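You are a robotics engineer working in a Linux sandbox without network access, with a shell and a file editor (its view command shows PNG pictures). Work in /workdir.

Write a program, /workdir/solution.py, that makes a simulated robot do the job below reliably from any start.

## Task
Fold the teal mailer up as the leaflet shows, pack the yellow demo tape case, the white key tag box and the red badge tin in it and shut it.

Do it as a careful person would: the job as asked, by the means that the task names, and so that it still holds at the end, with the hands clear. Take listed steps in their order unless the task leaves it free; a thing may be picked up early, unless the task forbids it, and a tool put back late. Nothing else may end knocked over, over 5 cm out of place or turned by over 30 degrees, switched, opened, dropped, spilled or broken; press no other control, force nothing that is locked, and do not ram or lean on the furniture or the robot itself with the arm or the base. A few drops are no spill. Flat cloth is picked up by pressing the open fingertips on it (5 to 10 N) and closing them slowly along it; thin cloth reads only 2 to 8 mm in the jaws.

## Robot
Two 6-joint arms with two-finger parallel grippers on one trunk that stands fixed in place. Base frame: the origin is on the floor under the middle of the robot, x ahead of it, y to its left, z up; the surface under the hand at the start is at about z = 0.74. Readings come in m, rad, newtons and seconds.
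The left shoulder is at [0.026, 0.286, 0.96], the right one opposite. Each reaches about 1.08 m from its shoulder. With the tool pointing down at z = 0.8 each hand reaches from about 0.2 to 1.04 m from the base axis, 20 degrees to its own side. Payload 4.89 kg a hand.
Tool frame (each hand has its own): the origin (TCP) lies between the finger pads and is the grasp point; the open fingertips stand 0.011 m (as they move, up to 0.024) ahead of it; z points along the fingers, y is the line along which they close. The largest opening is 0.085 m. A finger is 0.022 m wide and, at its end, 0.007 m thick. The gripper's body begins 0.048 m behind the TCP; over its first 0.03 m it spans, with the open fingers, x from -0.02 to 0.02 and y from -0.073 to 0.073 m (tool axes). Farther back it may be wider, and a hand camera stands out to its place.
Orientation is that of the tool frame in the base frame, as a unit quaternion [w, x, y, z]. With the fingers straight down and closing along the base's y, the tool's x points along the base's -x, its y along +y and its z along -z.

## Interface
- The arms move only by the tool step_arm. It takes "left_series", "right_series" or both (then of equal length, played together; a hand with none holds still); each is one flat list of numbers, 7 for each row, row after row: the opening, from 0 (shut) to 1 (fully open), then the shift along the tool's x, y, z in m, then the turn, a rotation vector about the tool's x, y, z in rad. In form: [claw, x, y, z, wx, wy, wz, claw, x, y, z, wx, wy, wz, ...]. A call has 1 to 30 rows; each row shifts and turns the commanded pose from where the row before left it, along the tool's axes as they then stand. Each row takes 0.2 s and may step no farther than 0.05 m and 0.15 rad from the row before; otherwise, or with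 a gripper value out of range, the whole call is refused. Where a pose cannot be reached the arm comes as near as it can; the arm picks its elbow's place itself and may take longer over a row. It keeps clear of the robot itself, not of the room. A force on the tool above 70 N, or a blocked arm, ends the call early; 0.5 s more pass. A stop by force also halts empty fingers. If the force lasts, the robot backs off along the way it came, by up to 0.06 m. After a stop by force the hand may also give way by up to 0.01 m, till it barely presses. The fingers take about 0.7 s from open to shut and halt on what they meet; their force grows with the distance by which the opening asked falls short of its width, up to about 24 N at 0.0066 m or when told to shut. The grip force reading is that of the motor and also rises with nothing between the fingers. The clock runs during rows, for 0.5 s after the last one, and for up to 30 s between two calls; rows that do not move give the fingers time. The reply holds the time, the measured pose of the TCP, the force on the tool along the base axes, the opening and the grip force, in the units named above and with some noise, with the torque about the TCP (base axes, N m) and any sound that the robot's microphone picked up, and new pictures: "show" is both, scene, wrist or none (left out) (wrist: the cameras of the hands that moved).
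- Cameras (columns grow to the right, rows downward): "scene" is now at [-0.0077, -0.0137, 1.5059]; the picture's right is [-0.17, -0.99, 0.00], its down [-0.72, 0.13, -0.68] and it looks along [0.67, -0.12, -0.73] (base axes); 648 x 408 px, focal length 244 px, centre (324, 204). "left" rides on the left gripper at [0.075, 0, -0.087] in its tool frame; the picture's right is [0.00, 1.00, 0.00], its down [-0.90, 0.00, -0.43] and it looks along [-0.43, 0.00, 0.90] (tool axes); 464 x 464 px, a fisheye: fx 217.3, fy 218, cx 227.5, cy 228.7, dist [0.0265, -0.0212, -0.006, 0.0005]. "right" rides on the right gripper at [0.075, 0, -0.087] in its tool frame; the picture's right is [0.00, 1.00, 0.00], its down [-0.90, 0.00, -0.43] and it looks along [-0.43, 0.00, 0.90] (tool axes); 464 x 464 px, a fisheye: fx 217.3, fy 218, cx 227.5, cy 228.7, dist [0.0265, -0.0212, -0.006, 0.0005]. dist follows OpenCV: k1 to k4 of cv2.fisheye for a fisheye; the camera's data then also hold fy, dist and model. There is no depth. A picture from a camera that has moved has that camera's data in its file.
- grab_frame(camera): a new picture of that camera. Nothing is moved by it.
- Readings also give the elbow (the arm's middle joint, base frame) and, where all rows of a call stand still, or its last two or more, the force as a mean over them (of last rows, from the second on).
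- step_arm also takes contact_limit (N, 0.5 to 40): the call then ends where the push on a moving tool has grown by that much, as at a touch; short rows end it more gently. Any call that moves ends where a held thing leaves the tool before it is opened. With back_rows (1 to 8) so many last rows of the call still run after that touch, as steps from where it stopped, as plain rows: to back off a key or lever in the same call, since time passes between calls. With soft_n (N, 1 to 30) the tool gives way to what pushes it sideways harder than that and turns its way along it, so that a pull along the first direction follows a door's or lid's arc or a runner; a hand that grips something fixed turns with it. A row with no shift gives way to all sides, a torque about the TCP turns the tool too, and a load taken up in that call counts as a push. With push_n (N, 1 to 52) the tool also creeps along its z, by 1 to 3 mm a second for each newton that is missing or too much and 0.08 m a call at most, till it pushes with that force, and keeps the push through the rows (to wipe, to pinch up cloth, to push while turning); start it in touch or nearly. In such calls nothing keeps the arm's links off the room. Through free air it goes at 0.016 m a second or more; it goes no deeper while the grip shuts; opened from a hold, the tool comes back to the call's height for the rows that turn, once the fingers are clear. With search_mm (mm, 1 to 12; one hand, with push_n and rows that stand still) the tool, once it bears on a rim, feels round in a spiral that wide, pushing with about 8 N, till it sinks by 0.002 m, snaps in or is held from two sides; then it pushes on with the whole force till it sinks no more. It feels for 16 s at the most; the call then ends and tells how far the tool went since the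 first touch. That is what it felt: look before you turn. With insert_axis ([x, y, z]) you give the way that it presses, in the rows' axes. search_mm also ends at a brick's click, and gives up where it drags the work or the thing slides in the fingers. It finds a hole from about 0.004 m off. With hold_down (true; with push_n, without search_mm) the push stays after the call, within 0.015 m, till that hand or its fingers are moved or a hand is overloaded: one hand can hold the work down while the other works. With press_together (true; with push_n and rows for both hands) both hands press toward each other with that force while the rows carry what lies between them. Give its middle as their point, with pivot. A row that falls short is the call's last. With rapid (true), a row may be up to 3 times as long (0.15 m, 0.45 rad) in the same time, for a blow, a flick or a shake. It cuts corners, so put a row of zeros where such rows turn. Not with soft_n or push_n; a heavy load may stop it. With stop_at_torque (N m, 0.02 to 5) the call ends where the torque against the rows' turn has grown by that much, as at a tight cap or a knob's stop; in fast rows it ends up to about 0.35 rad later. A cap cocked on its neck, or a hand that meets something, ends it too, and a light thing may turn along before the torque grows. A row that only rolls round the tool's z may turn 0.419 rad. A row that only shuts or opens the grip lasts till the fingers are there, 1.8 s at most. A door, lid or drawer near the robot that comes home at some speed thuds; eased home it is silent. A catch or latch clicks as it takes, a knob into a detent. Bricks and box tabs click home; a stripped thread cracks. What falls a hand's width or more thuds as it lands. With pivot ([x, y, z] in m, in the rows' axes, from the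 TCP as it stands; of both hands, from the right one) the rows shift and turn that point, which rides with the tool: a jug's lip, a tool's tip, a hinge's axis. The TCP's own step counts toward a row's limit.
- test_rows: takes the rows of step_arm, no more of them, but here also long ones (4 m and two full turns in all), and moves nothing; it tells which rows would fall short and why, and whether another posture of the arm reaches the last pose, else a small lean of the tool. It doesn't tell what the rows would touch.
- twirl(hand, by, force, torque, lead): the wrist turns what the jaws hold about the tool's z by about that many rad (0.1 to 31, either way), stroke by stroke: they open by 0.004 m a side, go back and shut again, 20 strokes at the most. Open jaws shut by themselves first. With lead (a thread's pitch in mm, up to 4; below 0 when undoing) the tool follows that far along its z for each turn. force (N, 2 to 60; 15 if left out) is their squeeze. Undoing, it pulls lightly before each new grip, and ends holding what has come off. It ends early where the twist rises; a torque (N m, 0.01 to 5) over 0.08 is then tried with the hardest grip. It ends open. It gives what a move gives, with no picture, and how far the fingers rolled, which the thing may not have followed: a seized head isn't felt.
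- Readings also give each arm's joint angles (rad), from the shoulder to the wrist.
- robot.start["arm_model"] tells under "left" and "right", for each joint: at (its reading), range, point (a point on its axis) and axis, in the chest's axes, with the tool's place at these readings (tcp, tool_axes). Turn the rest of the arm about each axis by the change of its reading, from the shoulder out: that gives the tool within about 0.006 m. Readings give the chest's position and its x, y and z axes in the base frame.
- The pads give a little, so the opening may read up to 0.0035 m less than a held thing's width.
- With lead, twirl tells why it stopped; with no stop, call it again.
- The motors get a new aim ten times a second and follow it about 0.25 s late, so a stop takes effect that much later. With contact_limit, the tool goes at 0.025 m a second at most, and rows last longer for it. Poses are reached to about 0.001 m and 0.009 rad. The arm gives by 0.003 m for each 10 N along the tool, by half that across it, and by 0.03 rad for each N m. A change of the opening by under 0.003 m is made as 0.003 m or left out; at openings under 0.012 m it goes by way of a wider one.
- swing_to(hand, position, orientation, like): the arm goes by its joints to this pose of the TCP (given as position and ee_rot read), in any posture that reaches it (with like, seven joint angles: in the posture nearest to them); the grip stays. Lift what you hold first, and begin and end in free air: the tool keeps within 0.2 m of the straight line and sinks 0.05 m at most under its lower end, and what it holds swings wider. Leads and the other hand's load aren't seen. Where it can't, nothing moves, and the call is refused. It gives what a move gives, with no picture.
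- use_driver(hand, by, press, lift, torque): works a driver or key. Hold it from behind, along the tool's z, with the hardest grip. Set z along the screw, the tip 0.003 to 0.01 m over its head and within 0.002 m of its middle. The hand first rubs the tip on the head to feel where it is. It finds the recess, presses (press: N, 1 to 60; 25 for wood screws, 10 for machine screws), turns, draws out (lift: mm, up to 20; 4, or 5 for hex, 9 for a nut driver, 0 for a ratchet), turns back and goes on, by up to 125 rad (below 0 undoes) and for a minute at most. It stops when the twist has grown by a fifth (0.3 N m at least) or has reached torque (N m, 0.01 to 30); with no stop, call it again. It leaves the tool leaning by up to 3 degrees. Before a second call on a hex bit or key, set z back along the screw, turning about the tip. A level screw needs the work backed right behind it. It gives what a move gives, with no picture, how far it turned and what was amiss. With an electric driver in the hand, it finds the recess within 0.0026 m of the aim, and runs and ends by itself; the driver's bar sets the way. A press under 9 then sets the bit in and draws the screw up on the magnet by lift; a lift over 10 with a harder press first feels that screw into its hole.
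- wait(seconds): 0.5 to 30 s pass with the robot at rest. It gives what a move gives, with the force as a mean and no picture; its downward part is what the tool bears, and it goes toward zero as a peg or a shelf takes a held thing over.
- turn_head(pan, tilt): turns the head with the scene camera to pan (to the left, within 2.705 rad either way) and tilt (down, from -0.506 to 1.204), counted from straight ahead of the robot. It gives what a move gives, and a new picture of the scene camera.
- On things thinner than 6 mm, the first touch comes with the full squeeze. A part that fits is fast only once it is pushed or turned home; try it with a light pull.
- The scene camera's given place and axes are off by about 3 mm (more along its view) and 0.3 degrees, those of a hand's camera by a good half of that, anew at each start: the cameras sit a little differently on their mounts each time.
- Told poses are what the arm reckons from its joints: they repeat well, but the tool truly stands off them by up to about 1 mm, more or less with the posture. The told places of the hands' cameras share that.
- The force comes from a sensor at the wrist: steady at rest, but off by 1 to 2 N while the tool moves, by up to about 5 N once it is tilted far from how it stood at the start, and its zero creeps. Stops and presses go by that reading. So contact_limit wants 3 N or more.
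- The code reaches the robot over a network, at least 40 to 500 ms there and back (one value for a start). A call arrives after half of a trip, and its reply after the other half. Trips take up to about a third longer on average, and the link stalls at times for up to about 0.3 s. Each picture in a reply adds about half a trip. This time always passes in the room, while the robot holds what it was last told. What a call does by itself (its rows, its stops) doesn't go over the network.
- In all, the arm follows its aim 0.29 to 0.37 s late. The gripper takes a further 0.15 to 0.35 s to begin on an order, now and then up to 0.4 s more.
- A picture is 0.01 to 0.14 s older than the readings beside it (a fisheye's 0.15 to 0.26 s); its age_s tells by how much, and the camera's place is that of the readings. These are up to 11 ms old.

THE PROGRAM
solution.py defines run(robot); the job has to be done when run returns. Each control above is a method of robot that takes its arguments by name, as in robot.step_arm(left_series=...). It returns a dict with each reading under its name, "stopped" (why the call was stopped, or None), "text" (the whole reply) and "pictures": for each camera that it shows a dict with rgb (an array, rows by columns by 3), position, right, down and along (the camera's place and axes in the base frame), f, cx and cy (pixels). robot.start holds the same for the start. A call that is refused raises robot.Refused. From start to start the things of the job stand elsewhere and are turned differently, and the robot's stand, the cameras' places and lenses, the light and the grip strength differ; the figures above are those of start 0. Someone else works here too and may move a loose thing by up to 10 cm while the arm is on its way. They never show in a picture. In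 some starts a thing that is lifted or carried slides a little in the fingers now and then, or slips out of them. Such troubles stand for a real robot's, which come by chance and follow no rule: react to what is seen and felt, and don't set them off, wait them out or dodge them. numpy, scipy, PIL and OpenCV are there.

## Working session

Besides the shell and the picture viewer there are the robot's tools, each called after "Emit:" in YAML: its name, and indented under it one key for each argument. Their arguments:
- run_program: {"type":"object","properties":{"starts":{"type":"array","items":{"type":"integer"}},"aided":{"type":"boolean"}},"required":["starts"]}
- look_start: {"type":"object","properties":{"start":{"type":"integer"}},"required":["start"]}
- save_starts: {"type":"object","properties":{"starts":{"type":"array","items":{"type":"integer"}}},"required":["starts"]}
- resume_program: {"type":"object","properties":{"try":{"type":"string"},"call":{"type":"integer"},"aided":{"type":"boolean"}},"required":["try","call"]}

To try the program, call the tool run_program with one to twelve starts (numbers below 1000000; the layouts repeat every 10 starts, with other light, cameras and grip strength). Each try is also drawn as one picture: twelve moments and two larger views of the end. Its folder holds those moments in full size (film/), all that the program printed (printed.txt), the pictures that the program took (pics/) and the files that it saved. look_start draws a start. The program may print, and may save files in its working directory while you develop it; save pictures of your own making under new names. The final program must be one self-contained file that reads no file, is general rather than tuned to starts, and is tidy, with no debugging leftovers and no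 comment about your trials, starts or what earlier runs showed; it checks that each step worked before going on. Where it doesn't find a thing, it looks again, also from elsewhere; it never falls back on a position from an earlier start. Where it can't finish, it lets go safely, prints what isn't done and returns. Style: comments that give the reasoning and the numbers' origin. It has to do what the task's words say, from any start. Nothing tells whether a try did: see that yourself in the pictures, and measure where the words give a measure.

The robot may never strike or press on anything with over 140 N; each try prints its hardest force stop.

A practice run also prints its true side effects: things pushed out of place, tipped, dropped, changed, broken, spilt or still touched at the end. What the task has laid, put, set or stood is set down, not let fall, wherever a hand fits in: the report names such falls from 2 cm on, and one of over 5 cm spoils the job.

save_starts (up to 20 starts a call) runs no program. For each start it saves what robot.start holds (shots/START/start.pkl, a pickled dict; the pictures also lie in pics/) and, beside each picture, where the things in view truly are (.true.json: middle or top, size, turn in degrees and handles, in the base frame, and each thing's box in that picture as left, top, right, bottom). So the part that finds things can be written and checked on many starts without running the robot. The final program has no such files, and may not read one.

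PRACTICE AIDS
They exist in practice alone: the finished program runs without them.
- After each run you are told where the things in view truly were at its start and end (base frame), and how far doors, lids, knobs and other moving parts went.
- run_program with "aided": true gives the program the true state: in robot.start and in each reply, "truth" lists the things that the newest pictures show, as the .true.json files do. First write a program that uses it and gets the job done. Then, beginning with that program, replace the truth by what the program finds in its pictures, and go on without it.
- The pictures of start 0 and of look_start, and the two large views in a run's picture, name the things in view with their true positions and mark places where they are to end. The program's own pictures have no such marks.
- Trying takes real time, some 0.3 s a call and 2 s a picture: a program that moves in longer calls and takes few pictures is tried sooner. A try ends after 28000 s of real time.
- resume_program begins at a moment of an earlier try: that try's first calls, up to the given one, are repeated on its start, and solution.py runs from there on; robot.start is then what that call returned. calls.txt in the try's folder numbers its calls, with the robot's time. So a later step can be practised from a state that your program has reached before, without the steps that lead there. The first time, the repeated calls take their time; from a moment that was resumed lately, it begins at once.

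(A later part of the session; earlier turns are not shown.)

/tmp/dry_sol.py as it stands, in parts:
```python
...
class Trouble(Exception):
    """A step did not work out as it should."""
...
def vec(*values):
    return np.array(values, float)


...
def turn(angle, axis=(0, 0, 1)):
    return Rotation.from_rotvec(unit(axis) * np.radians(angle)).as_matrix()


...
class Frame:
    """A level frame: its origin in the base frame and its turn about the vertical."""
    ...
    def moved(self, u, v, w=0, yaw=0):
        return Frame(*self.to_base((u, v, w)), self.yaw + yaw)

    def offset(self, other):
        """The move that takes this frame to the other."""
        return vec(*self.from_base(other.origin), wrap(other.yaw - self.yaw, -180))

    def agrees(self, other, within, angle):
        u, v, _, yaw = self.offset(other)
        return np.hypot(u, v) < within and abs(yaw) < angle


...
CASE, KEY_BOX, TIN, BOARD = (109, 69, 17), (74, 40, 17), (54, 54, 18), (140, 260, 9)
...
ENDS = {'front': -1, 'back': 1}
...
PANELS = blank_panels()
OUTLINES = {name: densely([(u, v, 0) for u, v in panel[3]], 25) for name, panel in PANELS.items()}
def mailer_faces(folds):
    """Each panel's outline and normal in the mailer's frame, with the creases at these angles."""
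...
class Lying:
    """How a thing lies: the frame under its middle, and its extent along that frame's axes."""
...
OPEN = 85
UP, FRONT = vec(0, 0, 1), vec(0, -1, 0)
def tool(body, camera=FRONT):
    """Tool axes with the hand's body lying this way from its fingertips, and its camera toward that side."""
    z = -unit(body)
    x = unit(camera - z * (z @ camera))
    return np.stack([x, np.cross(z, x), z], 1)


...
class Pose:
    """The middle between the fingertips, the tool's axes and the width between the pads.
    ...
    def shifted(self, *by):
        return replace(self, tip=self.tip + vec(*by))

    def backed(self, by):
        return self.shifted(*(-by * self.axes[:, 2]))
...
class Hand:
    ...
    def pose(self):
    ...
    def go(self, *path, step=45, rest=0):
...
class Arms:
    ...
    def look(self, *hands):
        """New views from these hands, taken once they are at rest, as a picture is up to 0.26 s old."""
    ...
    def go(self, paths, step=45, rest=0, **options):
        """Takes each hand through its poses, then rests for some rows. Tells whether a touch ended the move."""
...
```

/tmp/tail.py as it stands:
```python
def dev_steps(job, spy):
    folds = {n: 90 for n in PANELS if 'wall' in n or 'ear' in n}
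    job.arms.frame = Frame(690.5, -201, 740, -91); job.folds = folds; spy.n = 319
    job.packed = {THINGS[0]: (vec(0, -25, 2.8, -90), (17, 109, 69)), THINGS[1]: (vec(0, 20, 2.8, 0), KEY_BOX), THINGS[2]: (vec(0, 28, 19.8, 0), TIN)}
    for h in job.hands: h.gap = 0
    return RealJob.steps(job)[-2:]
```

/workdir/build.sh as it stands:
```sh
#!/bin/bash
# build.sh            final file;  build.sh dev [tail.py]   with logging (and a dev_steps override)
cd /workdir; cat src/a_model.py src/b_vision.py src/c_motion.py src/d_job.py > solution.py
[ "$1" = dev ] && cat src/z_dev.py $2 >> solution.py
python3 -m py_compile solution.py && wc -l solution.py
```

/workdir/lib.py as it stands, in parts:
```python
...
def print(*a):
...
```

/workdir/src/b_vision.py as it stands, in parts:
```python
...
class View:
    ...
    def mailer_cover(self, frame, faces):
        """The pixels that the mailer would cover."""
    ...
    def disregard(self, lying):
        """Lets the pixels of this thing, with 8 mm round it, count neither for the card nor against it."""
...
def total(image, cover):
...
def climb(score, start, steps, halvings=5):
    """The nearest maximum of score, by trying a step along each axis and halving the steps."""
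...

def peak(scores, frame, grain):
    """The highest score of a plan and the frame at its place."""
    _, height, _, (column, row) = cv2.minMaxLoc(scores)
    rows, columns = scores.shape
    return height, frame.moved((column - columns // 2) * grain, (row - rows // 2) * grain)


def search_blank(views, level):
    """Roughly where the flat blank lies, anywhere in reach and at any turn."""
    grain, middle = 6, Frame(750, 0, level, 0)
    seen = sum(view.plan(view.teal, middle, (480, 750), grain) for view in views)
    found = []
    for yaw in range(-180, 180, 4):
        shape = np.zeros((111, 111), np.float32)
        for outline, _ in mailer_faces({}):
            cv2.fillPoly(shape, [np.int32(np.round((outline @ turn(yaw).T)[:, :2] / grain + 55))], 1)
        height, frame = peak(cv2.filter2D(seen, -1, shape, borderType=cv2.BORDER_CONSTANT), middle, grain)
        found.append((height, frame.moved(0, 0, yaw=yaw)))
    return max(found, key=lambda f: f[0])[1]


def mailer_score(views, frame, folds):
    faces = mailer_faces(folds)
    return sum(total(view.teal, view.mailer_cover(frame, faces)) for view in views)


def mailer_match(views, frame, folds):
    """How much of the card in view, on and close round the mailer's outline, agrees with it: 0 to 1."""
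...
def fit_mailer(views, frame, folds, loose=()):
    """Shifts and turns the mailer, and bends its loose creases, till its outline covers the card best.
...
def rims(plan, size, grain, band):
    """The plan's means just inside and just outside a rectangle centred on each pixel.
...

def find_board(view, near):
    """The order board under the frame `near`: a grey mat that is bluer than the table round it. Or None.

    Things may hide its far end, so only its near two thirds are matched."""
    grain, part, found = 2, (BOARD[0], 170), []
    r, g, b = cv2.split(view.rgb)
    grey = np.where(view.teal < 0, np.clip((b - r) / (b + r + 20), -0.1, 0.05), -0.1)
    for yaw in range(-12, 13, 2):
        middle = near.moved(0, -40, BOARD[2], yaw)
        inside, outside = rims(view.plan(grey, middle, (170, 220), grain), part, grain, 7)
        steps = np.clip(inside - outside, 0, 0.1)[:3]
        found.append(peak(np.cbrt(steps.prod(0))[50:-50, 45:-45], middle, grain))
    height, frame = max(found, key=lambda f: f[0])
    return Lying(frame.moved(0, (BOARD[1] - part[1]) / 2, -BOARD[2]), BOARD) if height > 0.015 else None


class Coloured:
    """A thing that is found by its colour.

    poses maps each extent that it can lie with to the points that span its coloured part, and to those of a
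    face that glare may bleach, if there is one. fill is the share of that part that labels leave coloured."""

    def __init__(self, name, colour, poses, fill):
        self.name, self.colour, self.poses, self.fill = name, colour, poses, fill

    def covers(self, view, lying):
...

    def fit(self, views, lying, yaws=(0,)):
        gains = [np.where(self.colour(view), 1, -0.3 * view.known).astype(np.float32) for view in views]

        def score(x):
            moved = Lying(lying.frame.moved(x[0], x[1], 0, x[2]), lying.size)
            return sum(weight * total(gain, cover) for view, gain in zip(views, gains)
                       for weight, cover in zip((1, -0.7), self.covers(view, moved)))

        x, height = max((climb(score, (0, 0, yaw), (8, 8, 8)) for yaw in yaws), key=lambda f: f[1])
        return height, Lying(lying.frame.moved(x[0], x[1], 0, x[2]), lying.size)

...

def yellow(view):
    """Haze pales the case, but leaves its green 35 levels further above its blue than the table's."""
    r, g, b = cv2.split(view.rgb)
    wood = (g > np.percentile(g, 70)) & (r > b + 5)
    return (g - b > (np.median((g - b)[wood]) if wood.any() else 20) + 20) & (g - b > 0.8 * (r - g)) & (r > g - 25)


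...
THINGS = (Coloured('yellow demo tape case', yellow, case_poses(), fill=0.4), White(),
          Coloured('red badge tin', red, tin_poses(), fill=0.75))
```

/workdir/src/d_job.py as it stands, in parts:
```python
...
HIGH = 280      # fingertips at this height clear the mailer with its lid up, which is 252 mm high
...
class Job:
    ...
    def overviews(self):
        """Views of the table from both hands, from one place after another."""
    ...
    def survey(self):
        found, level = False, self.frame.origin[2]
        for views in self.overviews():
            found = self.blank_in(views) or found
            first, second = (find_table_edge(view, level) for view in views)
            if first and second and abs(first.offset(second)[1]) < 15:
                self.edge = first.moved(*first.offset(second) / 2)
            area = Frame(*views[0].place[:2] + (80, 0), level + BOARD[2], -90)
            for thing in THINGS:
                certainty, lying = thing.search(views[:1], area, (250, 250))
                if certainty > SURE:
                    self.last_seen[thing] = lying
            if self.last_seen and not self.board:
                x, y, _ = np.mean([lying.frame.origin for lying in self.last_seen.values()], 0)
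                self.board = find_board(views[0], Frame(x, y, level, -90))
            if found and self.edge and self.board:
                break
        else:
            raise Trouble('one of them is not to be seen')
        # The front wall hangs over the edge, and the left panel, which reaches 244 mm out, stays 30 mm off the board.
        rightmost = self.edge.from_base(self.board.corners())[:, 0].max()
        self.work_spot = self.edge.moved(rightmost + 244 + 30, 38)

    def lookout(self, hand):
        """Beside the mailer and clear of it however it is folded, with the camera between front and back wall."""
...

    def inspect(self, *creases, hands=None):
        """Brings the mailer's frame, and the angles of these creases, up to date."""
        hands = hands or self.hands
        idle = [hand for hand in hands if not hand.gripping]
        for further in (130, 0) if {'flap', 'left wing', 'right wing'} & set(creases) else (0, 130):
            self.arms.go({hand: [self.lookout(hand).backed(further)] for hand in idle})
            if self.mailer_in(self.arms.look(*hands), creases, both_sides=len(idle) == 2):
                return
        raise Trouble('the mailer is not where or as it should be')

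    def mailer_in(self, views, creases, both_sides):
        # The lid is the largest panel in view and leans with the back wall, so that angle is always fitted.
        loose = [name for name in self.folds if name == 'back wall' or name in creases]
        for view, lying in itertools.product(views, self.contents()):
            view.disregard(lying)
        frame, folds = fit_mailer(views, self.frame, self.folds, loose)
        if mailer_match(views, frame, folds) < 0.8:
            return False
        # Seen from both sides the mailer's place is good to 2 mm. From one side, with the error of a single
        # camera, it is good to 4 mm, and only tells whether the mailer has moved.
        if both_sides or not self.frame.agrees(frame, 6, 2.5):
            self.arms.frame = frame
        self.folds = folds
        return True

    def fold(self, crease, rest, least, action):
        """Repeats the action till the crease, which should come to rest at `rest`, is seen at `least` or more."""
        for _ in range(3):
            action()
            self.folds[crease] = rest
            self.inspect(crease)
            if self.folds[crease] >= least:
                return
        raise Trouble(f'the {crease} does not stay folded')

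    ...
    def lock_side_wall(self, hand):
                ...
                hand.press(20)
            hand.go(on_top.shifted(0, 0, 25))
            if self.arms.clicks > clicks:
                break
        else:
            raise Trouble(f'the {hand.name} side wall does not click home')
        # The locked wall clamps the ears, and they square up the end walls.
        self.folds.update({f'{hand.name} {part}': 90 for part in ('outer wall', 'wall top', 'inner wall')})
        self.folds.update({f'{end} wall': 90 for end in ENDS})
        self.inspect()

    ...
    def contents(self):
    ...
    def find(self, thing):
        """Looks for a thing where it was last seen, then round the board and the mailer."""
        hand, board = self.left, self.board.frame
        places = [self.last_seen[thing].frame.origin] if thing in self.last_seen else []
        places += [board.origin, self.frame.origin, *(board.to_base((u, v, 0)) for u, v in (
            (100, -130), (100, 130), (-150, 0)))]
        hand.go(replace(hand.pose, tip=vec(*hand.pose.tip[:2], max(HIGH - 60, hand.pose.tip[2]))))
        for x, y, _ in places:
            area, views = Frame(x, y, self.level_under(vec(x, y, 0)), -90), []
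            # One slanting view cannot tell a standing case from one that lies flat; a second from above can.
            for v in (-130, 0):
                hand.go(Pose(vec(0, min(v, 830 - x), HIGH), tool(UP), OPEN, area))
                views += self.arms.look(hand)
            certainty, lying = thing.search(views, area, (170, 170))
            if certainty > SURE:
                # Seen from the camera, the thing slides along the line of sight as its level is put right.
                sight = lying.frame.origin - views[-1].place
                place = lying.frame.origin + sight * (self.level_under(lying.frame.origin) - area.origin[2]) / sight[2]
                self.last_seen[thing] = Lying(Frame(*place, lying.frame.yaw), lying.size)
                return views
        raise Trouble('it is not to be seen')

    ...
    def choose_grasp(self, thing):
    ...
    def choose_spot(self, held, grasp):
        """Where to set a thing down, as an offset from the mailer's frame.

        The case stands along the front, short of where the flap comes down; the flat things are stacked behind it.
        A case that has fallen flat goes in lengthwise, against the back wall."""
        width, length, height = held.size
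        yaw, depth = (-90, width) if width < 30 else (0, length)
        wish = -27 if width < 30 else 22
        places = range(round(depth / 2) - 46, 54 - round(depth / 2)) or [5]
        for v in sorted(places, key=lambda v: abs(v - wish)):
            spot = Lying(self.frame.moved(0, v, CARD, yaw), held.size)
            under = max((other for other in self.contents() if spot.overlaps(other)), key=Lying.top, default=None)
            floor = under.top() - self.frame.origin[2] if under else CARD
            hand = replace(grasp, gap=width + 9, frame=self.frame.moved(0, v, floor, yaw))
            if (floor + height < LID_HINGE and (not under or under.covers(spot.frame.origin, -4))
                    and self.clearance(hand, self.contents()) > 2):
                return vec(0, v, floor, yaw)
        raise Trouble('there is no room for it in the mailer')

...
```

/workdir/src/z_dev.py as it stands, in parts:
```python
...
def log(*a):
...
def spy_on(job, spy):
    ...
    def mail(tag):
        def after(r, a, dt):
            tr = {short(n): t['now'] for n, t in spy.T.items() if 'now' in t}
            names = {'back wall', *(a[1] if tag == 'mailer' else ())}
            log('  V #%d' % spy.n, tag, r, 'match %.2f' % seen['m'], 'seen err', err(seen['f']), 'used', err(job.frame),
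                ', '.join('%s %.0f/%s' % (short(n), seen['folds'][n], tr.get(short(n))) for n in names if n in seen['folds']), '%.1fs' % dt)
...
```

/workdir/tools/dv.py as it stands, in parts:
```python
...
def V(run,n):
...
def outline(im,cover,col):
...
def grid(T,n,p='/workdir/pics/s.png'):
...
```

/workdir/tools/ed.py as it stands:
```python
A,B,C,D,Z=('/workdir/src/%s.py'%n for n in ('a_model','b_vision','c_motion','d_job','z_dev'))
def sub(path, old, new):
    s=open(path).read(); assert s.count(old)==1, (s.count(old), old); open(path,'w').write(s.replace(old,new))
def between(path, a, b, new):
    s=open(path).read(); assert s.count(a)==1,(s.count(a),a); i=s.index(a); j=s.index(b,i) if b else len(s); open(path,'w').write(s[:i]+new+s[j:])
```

View /workdir/pics/s.png

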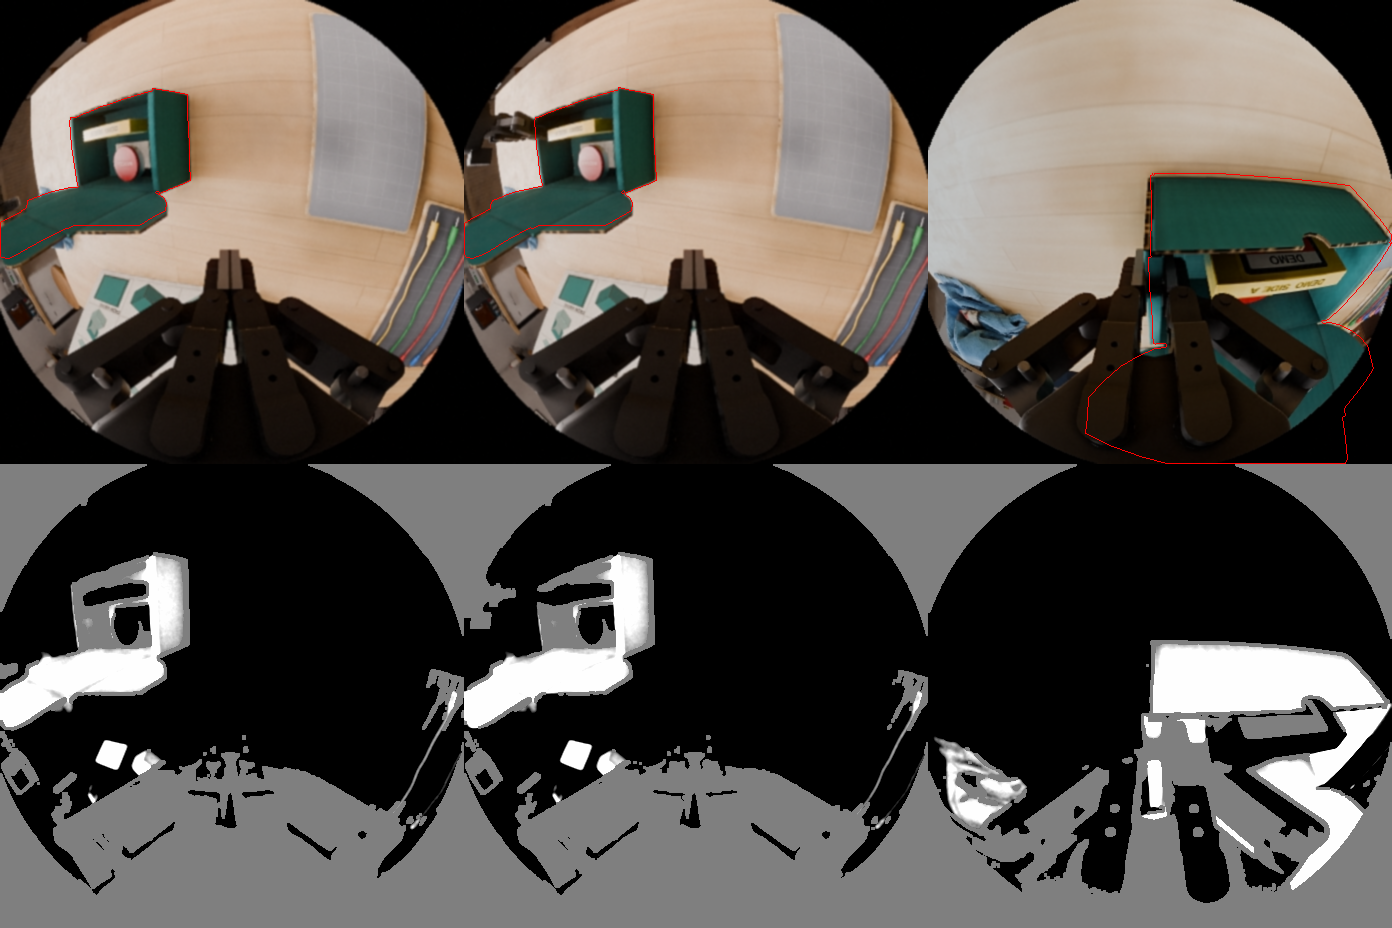

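```bash
cd /workdir && python3 - <<'EOF'
exec(open('/workdir/tools/ed.py').read())
between(B,"        # In any light the card's","        self.known = 1","""        # In any light the card's green exceeds its red by 25 levels or more, and in deep shade by a third of the
        # green; on wood, mat and robot it does so by 5 at most. The map runs from +1 (card) to -1 (something else).
        excess = g - r - 0.5 * np.maximum(np.abs(b - g) - 6, 0)
        self.teal = np.clip((excess / np.clip(g / 70, 0.35, 1) - 14) / 10, -1, 1)
        # The black hands and the fisheye's rim hide what is behind them, and so count neither way.
        hidden = (self.rgb.max(2) < np.where(np.abs(r - b) < 18, 85, 55)) & (self.teal < -0.5)
""")
EOF
cat > t7.py <<'EOF'
exec(open('tools/dv.py').read())
folds = {n: 90 for n in PANELS if 'wall' in n or 'ear' in n}; folds['lid']=0
fr=Frame(689,-200,740,-91)
T=[];U=[]
cont=[Lying(fr.moved(*o),s) for o,s in [(vec(0, -25, 2.8, -90), (17, 109, 69)), (vec(0, 20, 2.8, 0), KEY_BOX),(vec(0, 28, 19.8, 0), TIN)]]
for ns,k in (((234,235),0),((234,),0),((235,),0),((283,),0),((317,),1),((350,),2),((360,361),3),((360,),3),((361,),3),((371,),3)):
    vs=[V('042',n) for n in ns]
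    for v in vs:
        for c in cont[:k]: v.disregard(c)
    f,fo=fit_mailer(vs,fr.moved(3,3,0,1),folds,['lid']); print(ns,fr.offset(f),fo['lid'],'%.2f'%mailer_match(vs,f,fo))
    if ns in((234,),(317,),(360,)):
        v=vs[0]; im=v.rgb.clip(0,255).astype(np.uint8); outline(im,v.mailer_cover(f,mailer_faces(fo)),(255,0,0)); T.append(im)
        U.append(np.dstack([np.uint8(127+127*v.teal)]*3))
grid(T+U,3)
EOF
python3 t7.py
```

```text
(234, 235) [ 0.1 -5.1  0.   1. ] 2.0 0.96
(234,) [ 2.7 -7.   0.   1.8] 0.5 0.97
(235,) [ 0.1 -5.1  0.   0.2] 1.0 0.96
(283,) [ 0.6 -3.   0.  -0.3] 2.0 0.91
(317,) [-0.4 -5.1  0.   0.4] 1.0 0.94
(350,) [-0.5  2.9  0.   0.1] -0.5 0.93
(360, 361) [0.5 4.  0.  0.6] 0.0 0.95
(360,) [1.5 1.5 0.  1.4] -1.5 0.96
(361,) [-1.   4.9  0.  -0.7] -1.0 0.95
(371,) [2.  3.  0.  0.6] 0.0 0.89
```

View /workdir/pics/s.png

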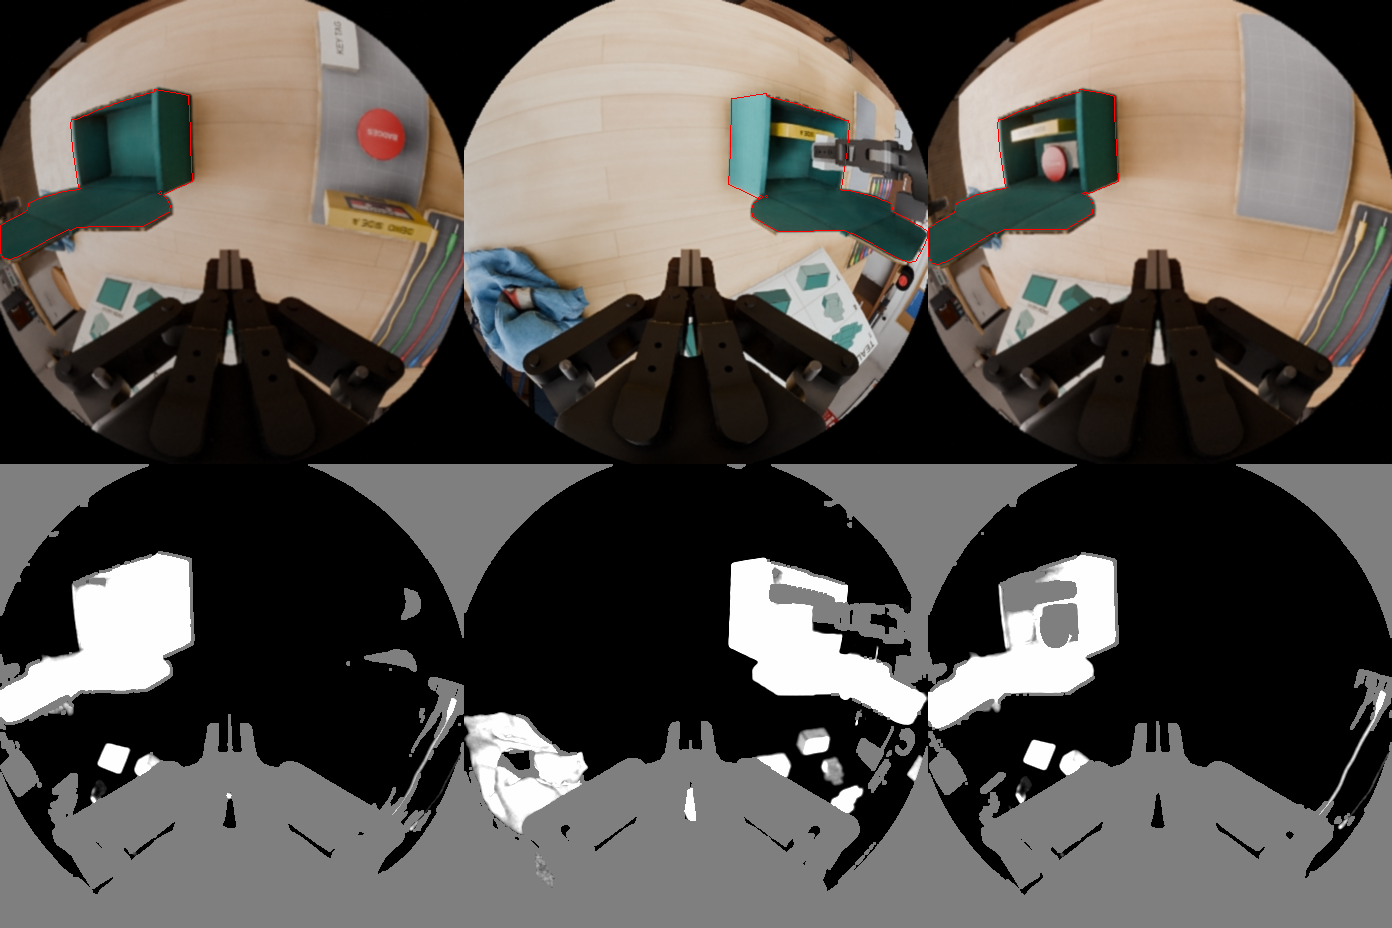

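```bash
cd /workdir && sed -n '/== pack the white/,/== fold the wings/p' runs/042_start2/log.txt | cut -c1-130 | grep -v "^#2[56]\|truth" | head -48
```

```text
== pack the white key tag box
  V #257 search white key tag box 1.15 err [-0.5 -1.3  0.5 -2. ] (74, 40, 17) tilt 0 1.9s
  V #260 mailer True match 0.90 seen err [ 1.   6.  -0.  -0.6] used [ 1.5  4.5 -0.   0. ] Bwall 92/89.3 0.1s
  V #264 refine white key tag box 1.06 err [ 1.5 -0.9  0.5  1. ] (74, 40, 17) tilt 0 0.2s
#270 t515 l [-279.9  -15.5  103.3] F [-0.9 -0.3 -1. ] gap 73.2 
#271 t516 r [214.7  59.  159.7] F [ 0.8  0.3 -0.1] 
  V #273 mailer True match 0.90 seen err [ 0.5  5.5 -0.  -0.4] used [ 1.5  4.5 -0.   0. ] Bwall 92/89.3 0.1s
#274 t520 l [ -0.1  -5.3 104.3] F [-1.4  0.  -0.9] gap 73.2 
#275 t521 r [214.5  59.1 159.7] F [ 1.2  0.2 -0.5] 
  V #277 mailer True match 0.88 seen err [ 0.5  6.  -0.  -0.8] used [ 1.5  4.5 -0.   0. ] Bwall 92/89.3 0.1s
#278 t524 l [-0.1 17.8 92.3] F [-1.2 -0.4 -0.7] gap 73.2 
#279 t528 l [ 0.4 22.1 18.1] F [-1.1 -0.4 -0.2] gap 73.2 
#280 t530 l [ 0.8 22.1  5.7] F [-0.9 -0.1  0.5] gap 73.2 stopped in row 9 (left hand): TOUCH
#281 t532 l [ 0.  22.2  5.6] F [-1.1  0.  -0.1] gap 82.8 
#282 t534 l [  0.    8.6 102.4] F [-0.9  0.2 -1.3] gap 82.8 
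  S Bwall 89, Fwall 90, LBear 90, LFear 90, Lin 88, Lout 90, Ltop 92, RBear 90, RFear 90, Rin 89, Rout 90, Rtop 90 [('case', [1.0,
== pack the red badge tin
#283 t535 l [ -0.6   8.1 219.8] F [-0.9  0.  -0.7] gap 82.8 
#284 t538 l [-500.4  -36.8  278.5] F [-0.3 -0.3 -0.4] gap 82.8 
#287 t541 l [-500.3   93.3  277.7] F [-0.4 -0.4 -0.7] gap 82.8 
  V #289 search red badge tin 0.97 err [-1.9 -5.3 -9.  -0. ] (54, 54, 18) tilt 0 0.1s
#290 t543 r [214.5  59.1 159.7] F [ 1.2  0.7 -0.2] 
  V #292 mailer True match 0.85 seen err [-0.   9.  -0.  -0.6] used [-0.   9.  -0.  -0.6] Bwall 91/89.3 0.1s
#294 t547 l [-323.6  -52.3  104.5] F [-1.1 -0.1  0. ] gap 78.1 
  V #296 refine red badge tin 0.99 err [-0.7  0.6  0.  -0. ] (54, 54, 18) tilt 0 0.0s
#298 t550 l [-325.2  -43.1   40.5] F [-0.7  0.1 -0.2] gap 78.1 
#299 t552 l [-325.1  -39.5   12.3] F [-0.5 -0.4  0.1] gap 78.1 
#300 t555 l [-325.4  -39.5   12.1] F [-0.9  0.2 -0.2] gap 53.9 
#301 t556 l [-325.3  -38.6   52. ] F [-1.   0.3 -1.2] gap 53.9 
#302 t557 l [-325.   -15.4  103.3] F [-0.3 -0.2 -1.4] gap 53.9 
#303 t558 r [214.2  59.2 159.7] F [ 0.5 -0.5 -0.8] 
  V #305 mailer True match 0.85 seen err [ 1.   8.  -0.  -0.8] used [-0.   9.  -0.  -0.6] Bwall 90/89.3 0.1s
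#306 t562 l [ -1.   -5.8 104.2] F [-0.8 -0.4 -0.7] gap 53.9 
#307 t564 r [214.5  59.2 159.7] F [ 0.6 -0.6 -0.3] 
  V #309 mailer True match 0.82 seen err [ 0.5  8.  -0.  -1.3] used [-0.   9.  -0.  -0.6] Bwall 90/89.3 0.1s
#310 t566 l [-1.2 17.5 92.3] F [-0.8 -0.4 -0.6] gap 53.9 
#311 t569 l [-0.8 21.6 36.1] F [-0.6 -0.4  0.1] gap 53.9 
#312 t572 l [-0.5 21.5 23.1] F [-0.5 -1.  -0.3] gap 53.9 stopped in row 9 (left hand): TOUCH
#313 t574 l [-0.3 21.7 23.2] F [-0.9 -0.8 -0.1] gap 62.9 
#314 t576 l [ -0.9   8.5 119.6] F [-0.7 -0.2 -0.8] gap 62.9 
  S Bwall 89, Fwall 90, LBear 90, LFear 90, Lin 88, Lout 90, Ltop 92, RBear 90, RFear 90, Rin 89, Rout 90, Rtop 90 [('case', [-0.0
== fold the wings and the flap of the lid
```

```bash
cd /workdir && python3 - <<'EOF'
exec(open('/workdir/tools/ed.py').read())
between(B,"def search_blank","def mailer_score",'''def search_shape(seen, middle, grain, outlines, yaws):
    """The frame in which these outlines cover most of what a plan shows."""
    half, found = int(np.linalg.norm(np.vstack(outlines)[:, :2], axis=1).max() / grain) + 1, []
    for yaw in yaws:
        shape = np.zeros((2 * half + 1, 2 * half + 1), np.float32)
        for outline in outlines:
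            cv2.fillPoly(shape, [np.int32(np.round((outline @ turn(yaw).T)[:, :2] / grain + half))], 1)
        height, frame = peak(cv2.filter2D(seen, -1, shape, borderType=cv2.BORDER_CONSTANT), middle, grain)
        found.append((height / shape.sum(), frame.moved(0, 0, yaw=yaw)))
    return best_of(found)[1]


def search_blank(views, level):
    """Roughly where the flat blank lies, anywhere in reach and at any turn."""
    grain, middle = 6, Frame(750, 0, level, 0)
    seen = sum(view.plan(view.teal, middle, (480, 750), grain) for view in views)
    return search_shape(seen, middle, grain, list(OUTLINES.values()), range(-180, 180, 4))


''')
sub(B,"def peak(scores",'''def best_of(found):
    return max(found, key=lambda scored: scored[0])


def peak(scores''')
between(B,"def find_board","class Coloured",'''def find_board(views, area):
    """The order board in this area: a grey mat that is bluer than the table round it. Or None.

    Things may hide its far end, so only its near two thirds are matched."""
    grain, part, greys, found = 2, (BOARD[0], 170), [], []
    for view in views:
        r, _, b = cv2.split(view.rgb)
        greys.append(np.where(view.teal < 0, np.clip((b - r) / (b + r + 20), -0.1, 0.05), -0.1))
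    for yaw in range(-12, 13, 2):
        middle = area.moved(0, 0, BOARD[2], yaw)
        plan = np.mean([view.plan(grey, middle, (300, 400), grain) for view, grey in zip(views, greys)], 0)
        inside, outside = rims(plan, part, grain, 7)
        steps = np.clip(inside - outside, 0, 0.1)[:3]
        found.append(peak(np.cbrt(steps.prod(0))[50:-50, 45:-45], middle, grain))
    height, frame = best_of(found)
    return Lying(frame.moved(0, (BOARD[1] - part[1]) / 2, -BOARD[2]), BOARD) if height > 0.015 else None


''')
between(B,"    def fit(self, views, lying, yaws","def yellow",'''    def fit(self, views, lying):
        gains = [np.where(self.colour(view), 1, -0.3 * view.known).astype(np.float32) for view in views]

        def moved(x):
            return Lying(lying.frame.moved(x[0], x[1], 0, x[2]), lying.size)

        def score(x):
            return sum(weight * total(gain, cover) for view, gain in zip(views, gains)
                       for weight, cover in zip((1, -0.7), self.covers(view, moved(x))))

        x, height = max((climb(score, (0, 0, yaw), (6, 6, 6)) for yaw in (0, -12, 12)), key=lambda f: f[1])
        return height, moved(x)

    def certainty(self, views, lying):
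        """1 where the outline is filled with the colour, and none of it lies just outside."""
        counts = np.zeros(4)
        for view in views:
            mask, (body, *bleached) = self.colour(view), self.covers(view, lying)
            rim = np.ones((max(5, int(np.sqrt(body.sum()) / 2)),) * 2)
            sure = (body > sum(bleached)) & (view.known > 0)
            counts += (np.sum(mask * cv2.dilate(body, np.ones((3, 3)))), np.sum(mask * cv2.dilate(body, rim)),
                       np.sum(mask & sure), self.fill * sure.sum())
        return min(counts[0::2] / (counts[1::2] + 20))     # a few pixels prove nothing

    def search(self, views, area, reach):
        """Where the thing is, its outline has the colour at each of its heights and in each view."""
        grain, masks, found = 3, [np.float32(self.colour(view)) for view in views], []
        for size, (body, *_) in self.poses.items():
            seen = sum(view.plan(mask, area.moved(0, 0, height), reach, grain)
                       for view, mask in zip(views, masks) for height in np.linspace(body[0, 2], size[2], 5))
            rough = search_shape(seen, area, grain, [body[body[:, 2] == size[2]]], range(-90, 90, 6))
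            found.append(self.fit(views, Lying(rough, size)))
        _, lying = best_of(found)
        return self.certainty(views, lying), lying

    def refine(self, views, lying):
        """The last view decides; the others settle what cannot be seen in it."""
        _, lying = self.fit(views, lying)
        return self.certainty(views[-1:], lying), lying


''')
s=open(B).read(); s=s.replace("max(found, key=lambda f: f[0])","best_of(found)"); open(B,'w').write(s)
between(D,"            area = Frame(*views[0].place","            if found and self.edge",'''            self.board = self.board or find_board(views, Frame(*views[0].place[:2], level, -90))
''')
between(D,"    def inspect(self","    def fold(self",'''    def inspect(self, *creases, hands=None):
        """Brings the mailer's frame, and the angles of these creases, up to date."""
        hands = hands or [hand for hand in self.hands if not hand.gripping]
        for further in (130, 0) if {'flap', 'left wing', 'right wing'} & set(creases) else (0, 130):
            self.arms.go({hand: [self.lookout(hand).backed(further)] for hand in hands})
            if self.mailer_in(self.arms.look(*hands), creases):
                return
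        raise Trouble('the mailer is not where or as it should be')

    def mailer_in(self, views, creases):
        for view, lying in itertools.product(views, self.contents()):
            view.disregard(lying)
        # The lid is the largest panel in view, so its lean is always fitted. Till the side walls are locked it
        # leans with the back wall.
        loose = sorted({'lid' if 'lid' in self.folds else 'back wall', *creases})
        frame, folds = fit_mailer(views, self.frame, self.folds, loose)
        if mailer_match(views, frame, folds) < 0.8:
            return False
        # Seen from both sides the mailer's place is good to 2 mm. From one side, with the error of a single
        # camera, it is good to 4 mm, and only tells whether the mailer has moved.
        if len(views) > 1 or not self.frame.agrees(frame, 6, 2.5):
            self.arms.frame = frame
        self.folds = folds
        return True

''')
sub(D,"        self.folds.update({f'{end} wall': 90 for end in ENDS})\n","        self.folds.update({'front wall': 90, 'back wall': 89, 'lid': 0})\n")
sub(D,"            for v in (-130, 0):\n                hand.go(Pose(vec(0, min(v, 830 - x), HIGH), tool(UP), OPEN, area))","            for u, v in ((110, -110), (0, 0)):\n                hand.go(Pose(vec(u, min(v, 830 - x), HIGH), tool(UP), OPEN, area))")
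sub(D,"wish = -27 if width < 30 else 22","wish = -28 if width < 30 else 19")
sub(Z,"names = {'back wall', *(a[1]","names = {'back wall', 'lid', *(a[1]")
EOF
cat > tail_data.py <<'EOF'
def dev_steps(job, spy):
    def data():
        hand = job.left; job.walls = lambda: []
        job.right.go(job.right.pose.shifted(150, 0, 0))
        for thing in THINGS:
            try:
                views = job.find(thing)
                _, grasp = job.choose_grasp(thing)
                near = grasp.backed(95 - grasp.tip[2] / 2)
                hand.go(near.shifted(0, 0, HIGH - 40 - near.tip[2]), near)
                thing.refine(views + job.arms.look(hand), job.last_seen[thing])
            except Trouble as t: log('  V FAIL', thing.name, t)
    return [('survey', job.survey), ('data', data)]
EOF
cat > t7.py <<'EOF'
exec(open('tools/dv.py').read())
import time
for run,b in (('040_start1',None),('041_start1',None),('041_start2',(650,125)),('041_start9',None),('042',(650,125))):
    vs=[V(run,3),V(run,4)]; t=time.time(); l=find_board(vs,Frame(*vs[0].place[:2],740,-90)); print(run,l.frame.origin,l.frame.yaw,'%.1f'%(time.time()-t), search_blank(vs,740).origin)
    for th in THINGS:
        t=time.time(); q,x=th.search(vs,l.frame.moved(0,0,9),(170,170)); print('   ',th.name,'%.2f'%q,x.frame.origin,x.frame.yaw,x.size,'%.1f'%(time.time()-t))
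vs=[V('042',n) for n in (239,242,249)]; th=THINGS[0]
q,l=th.search(vs[:2],Frame(789,237,740,-90),(170,170)); print(q,l.frame.origin,l.frame.yaw)
q,l=th.refine(vs,Lying(l.frame.moved(0,0,9),l.size)); print(q,l.frame.origin,l.frame.yaw)
EOF
python3 t7.py; grep -h "survey" runs/04[01]*/log.txt | cut -c1-150
```

```text
040_start1 [1013.7  254.2  740. ] -90 0.2 [ 786. -258.  740.]
    yellow demo tape case 0.97 [889.1  76.7 749. ] -88.5 (109, 17, 69) 0.3
    white key tag box 0.61 [946.6 377.1 749. ] -152 (74, 17, 40) 1.8
    red badge tin 0.30 [925.6 252.  749. ] -162.375 (54, 54, 18) 0.1
041_start1 [1014.1  254.1  740. ] -90 0.2 [ 786. -258.  740.]
    yellow demo tape case 0.98 [888.  77. 749.] -89.625 (109, 17, 69) 0.3
    white key tag box 0.60 [947.5 377.2 749. ] -152 (74, 17, 40) 1.7
    red badge tin 0.29 [926.3 251.1 749. ] -60.0 (54, 54, 18) 0.1
041_start2 [653.3 116.5 740. ] -94 0.2 [ 654. -198.  740.]
    yellow demo tape case 0.82 [736.7 190.8 749. ] -70.375 (109, 17, 69) 0.2
    white key tag box 1.08 [555.   79.8 749. ] -182 (74, 40, 17) 1.8
    red badge tin 0.43 [663.7 119.1 749. ] -166.375 (54, 54, 18) 0.1
041_start9 [789.2 117.9 740. ] -84 0.2 [ 708. -204.  740.]
    yellow demo tape case 0.72 [875.3 120.9 749. ] -90.75 (109, 17, 69) 0.2
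    white key tag box 1.11 [690.5  69.9 749. ] -28 (74, 40, 17) 1.7
    red badge tin 0.98 [795.4 117.8 749. ] -150.0 (54, 54, 18) 0.1
042 [653.2 117.  740. ] -94 0.2 [ 654. -198.  740.]
    yellow demo tape case 0.88 [724.6 201.3 749. ] -55.75 (109, 17, 69) 0.2
    white key tag box 1.06 [555.   79.9 749. ] -182 (74, 40, 17) 1.7
    red badge tin 0.43 [663.6 119.6 749. ] -147.25 (54, 54, 18) 0.1
0.8147295742232451 [762.1 120.7 740. ] -69.0
0.8260411175540326 [754.8 122.8 749. ] -75.0
== survey
  V survey edge [598.9  -0.6 740. ] -90.0 board [803.9  74.6 740. ] -88 true [800.  75. 744.] work [ 637.  -273.9  740. ]
    return [('survey', job.survey), ('far', far), ('place', job.place_blank), ('insp', away)] + [(t.name, lambda t=t: carry(t)) for t in THINGS]
  V survey edge [599.   -0.7 740. ] -90.0 board [803.   74.9 740. ] -88 true [800.  75. 744.] work [ 637.1 -273.6  740. ]
  V survey edge [454.4  -0.6 740. ] -90.0 board [653.  124.2 740. ] -90 true [650. 125. 744.] work [ 492.5 -219.8  740. ]
  V survey edge [601.1   0.3 740. ] -90.0 board [789.2 116.7 740. ] -86 true [785. 121. 744.] work [ 639.1 -236.2  740. ]
```

```bash
cd /workdir && cat > tail_data.py <<'EOF'
def dev_steps(job, spy):
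    def data():
        hand = job.left; job.walls = lambda: []
        next(job.overviews())
        job.right.go(job.right.pose.shifted(200, 0, 0))
        c = 1000 * vec(*spy.T['red badge tin']['centre']); area = Frame(c[0] - 10, c[1], 749, -90)
        job.arms.frame = Frame(685, -200, 740, -90)
        for u, v in ((110, -110), (-90, -110), (0, 0)):
            hand.go(Pose(vec(u, min(v, 830 - c[0]), HIGH), tool(UP), OPEN, area)); job.arms.look(hand)
        for thing, size in zip(THINGS, ((109, 17, 69), KEY_BOX, TIN)):
            t = spy.T[thing.name]; job.last_seen[thing] = Lying(Frame(*(1000 * vec(*t['centre'][:2])), 749, t['yaw']), size)
        for thing in THINGS:
            _, grasp = job.choose_grasp(thing)
            near = grasp.backed(95 - grasp.tip[2] / 2)
            hand.go(near.shifted(0, 0, HIGH - 40 - near.tip[2]), near); job.arms.look(hand)
            hand.go(near.shifted(0, 0, 80)); job.last_seen.pop(thing)
    return [('data', data)]
EOF
./build.sh dev tail_data.py
```

```text
1604 solution.py
```

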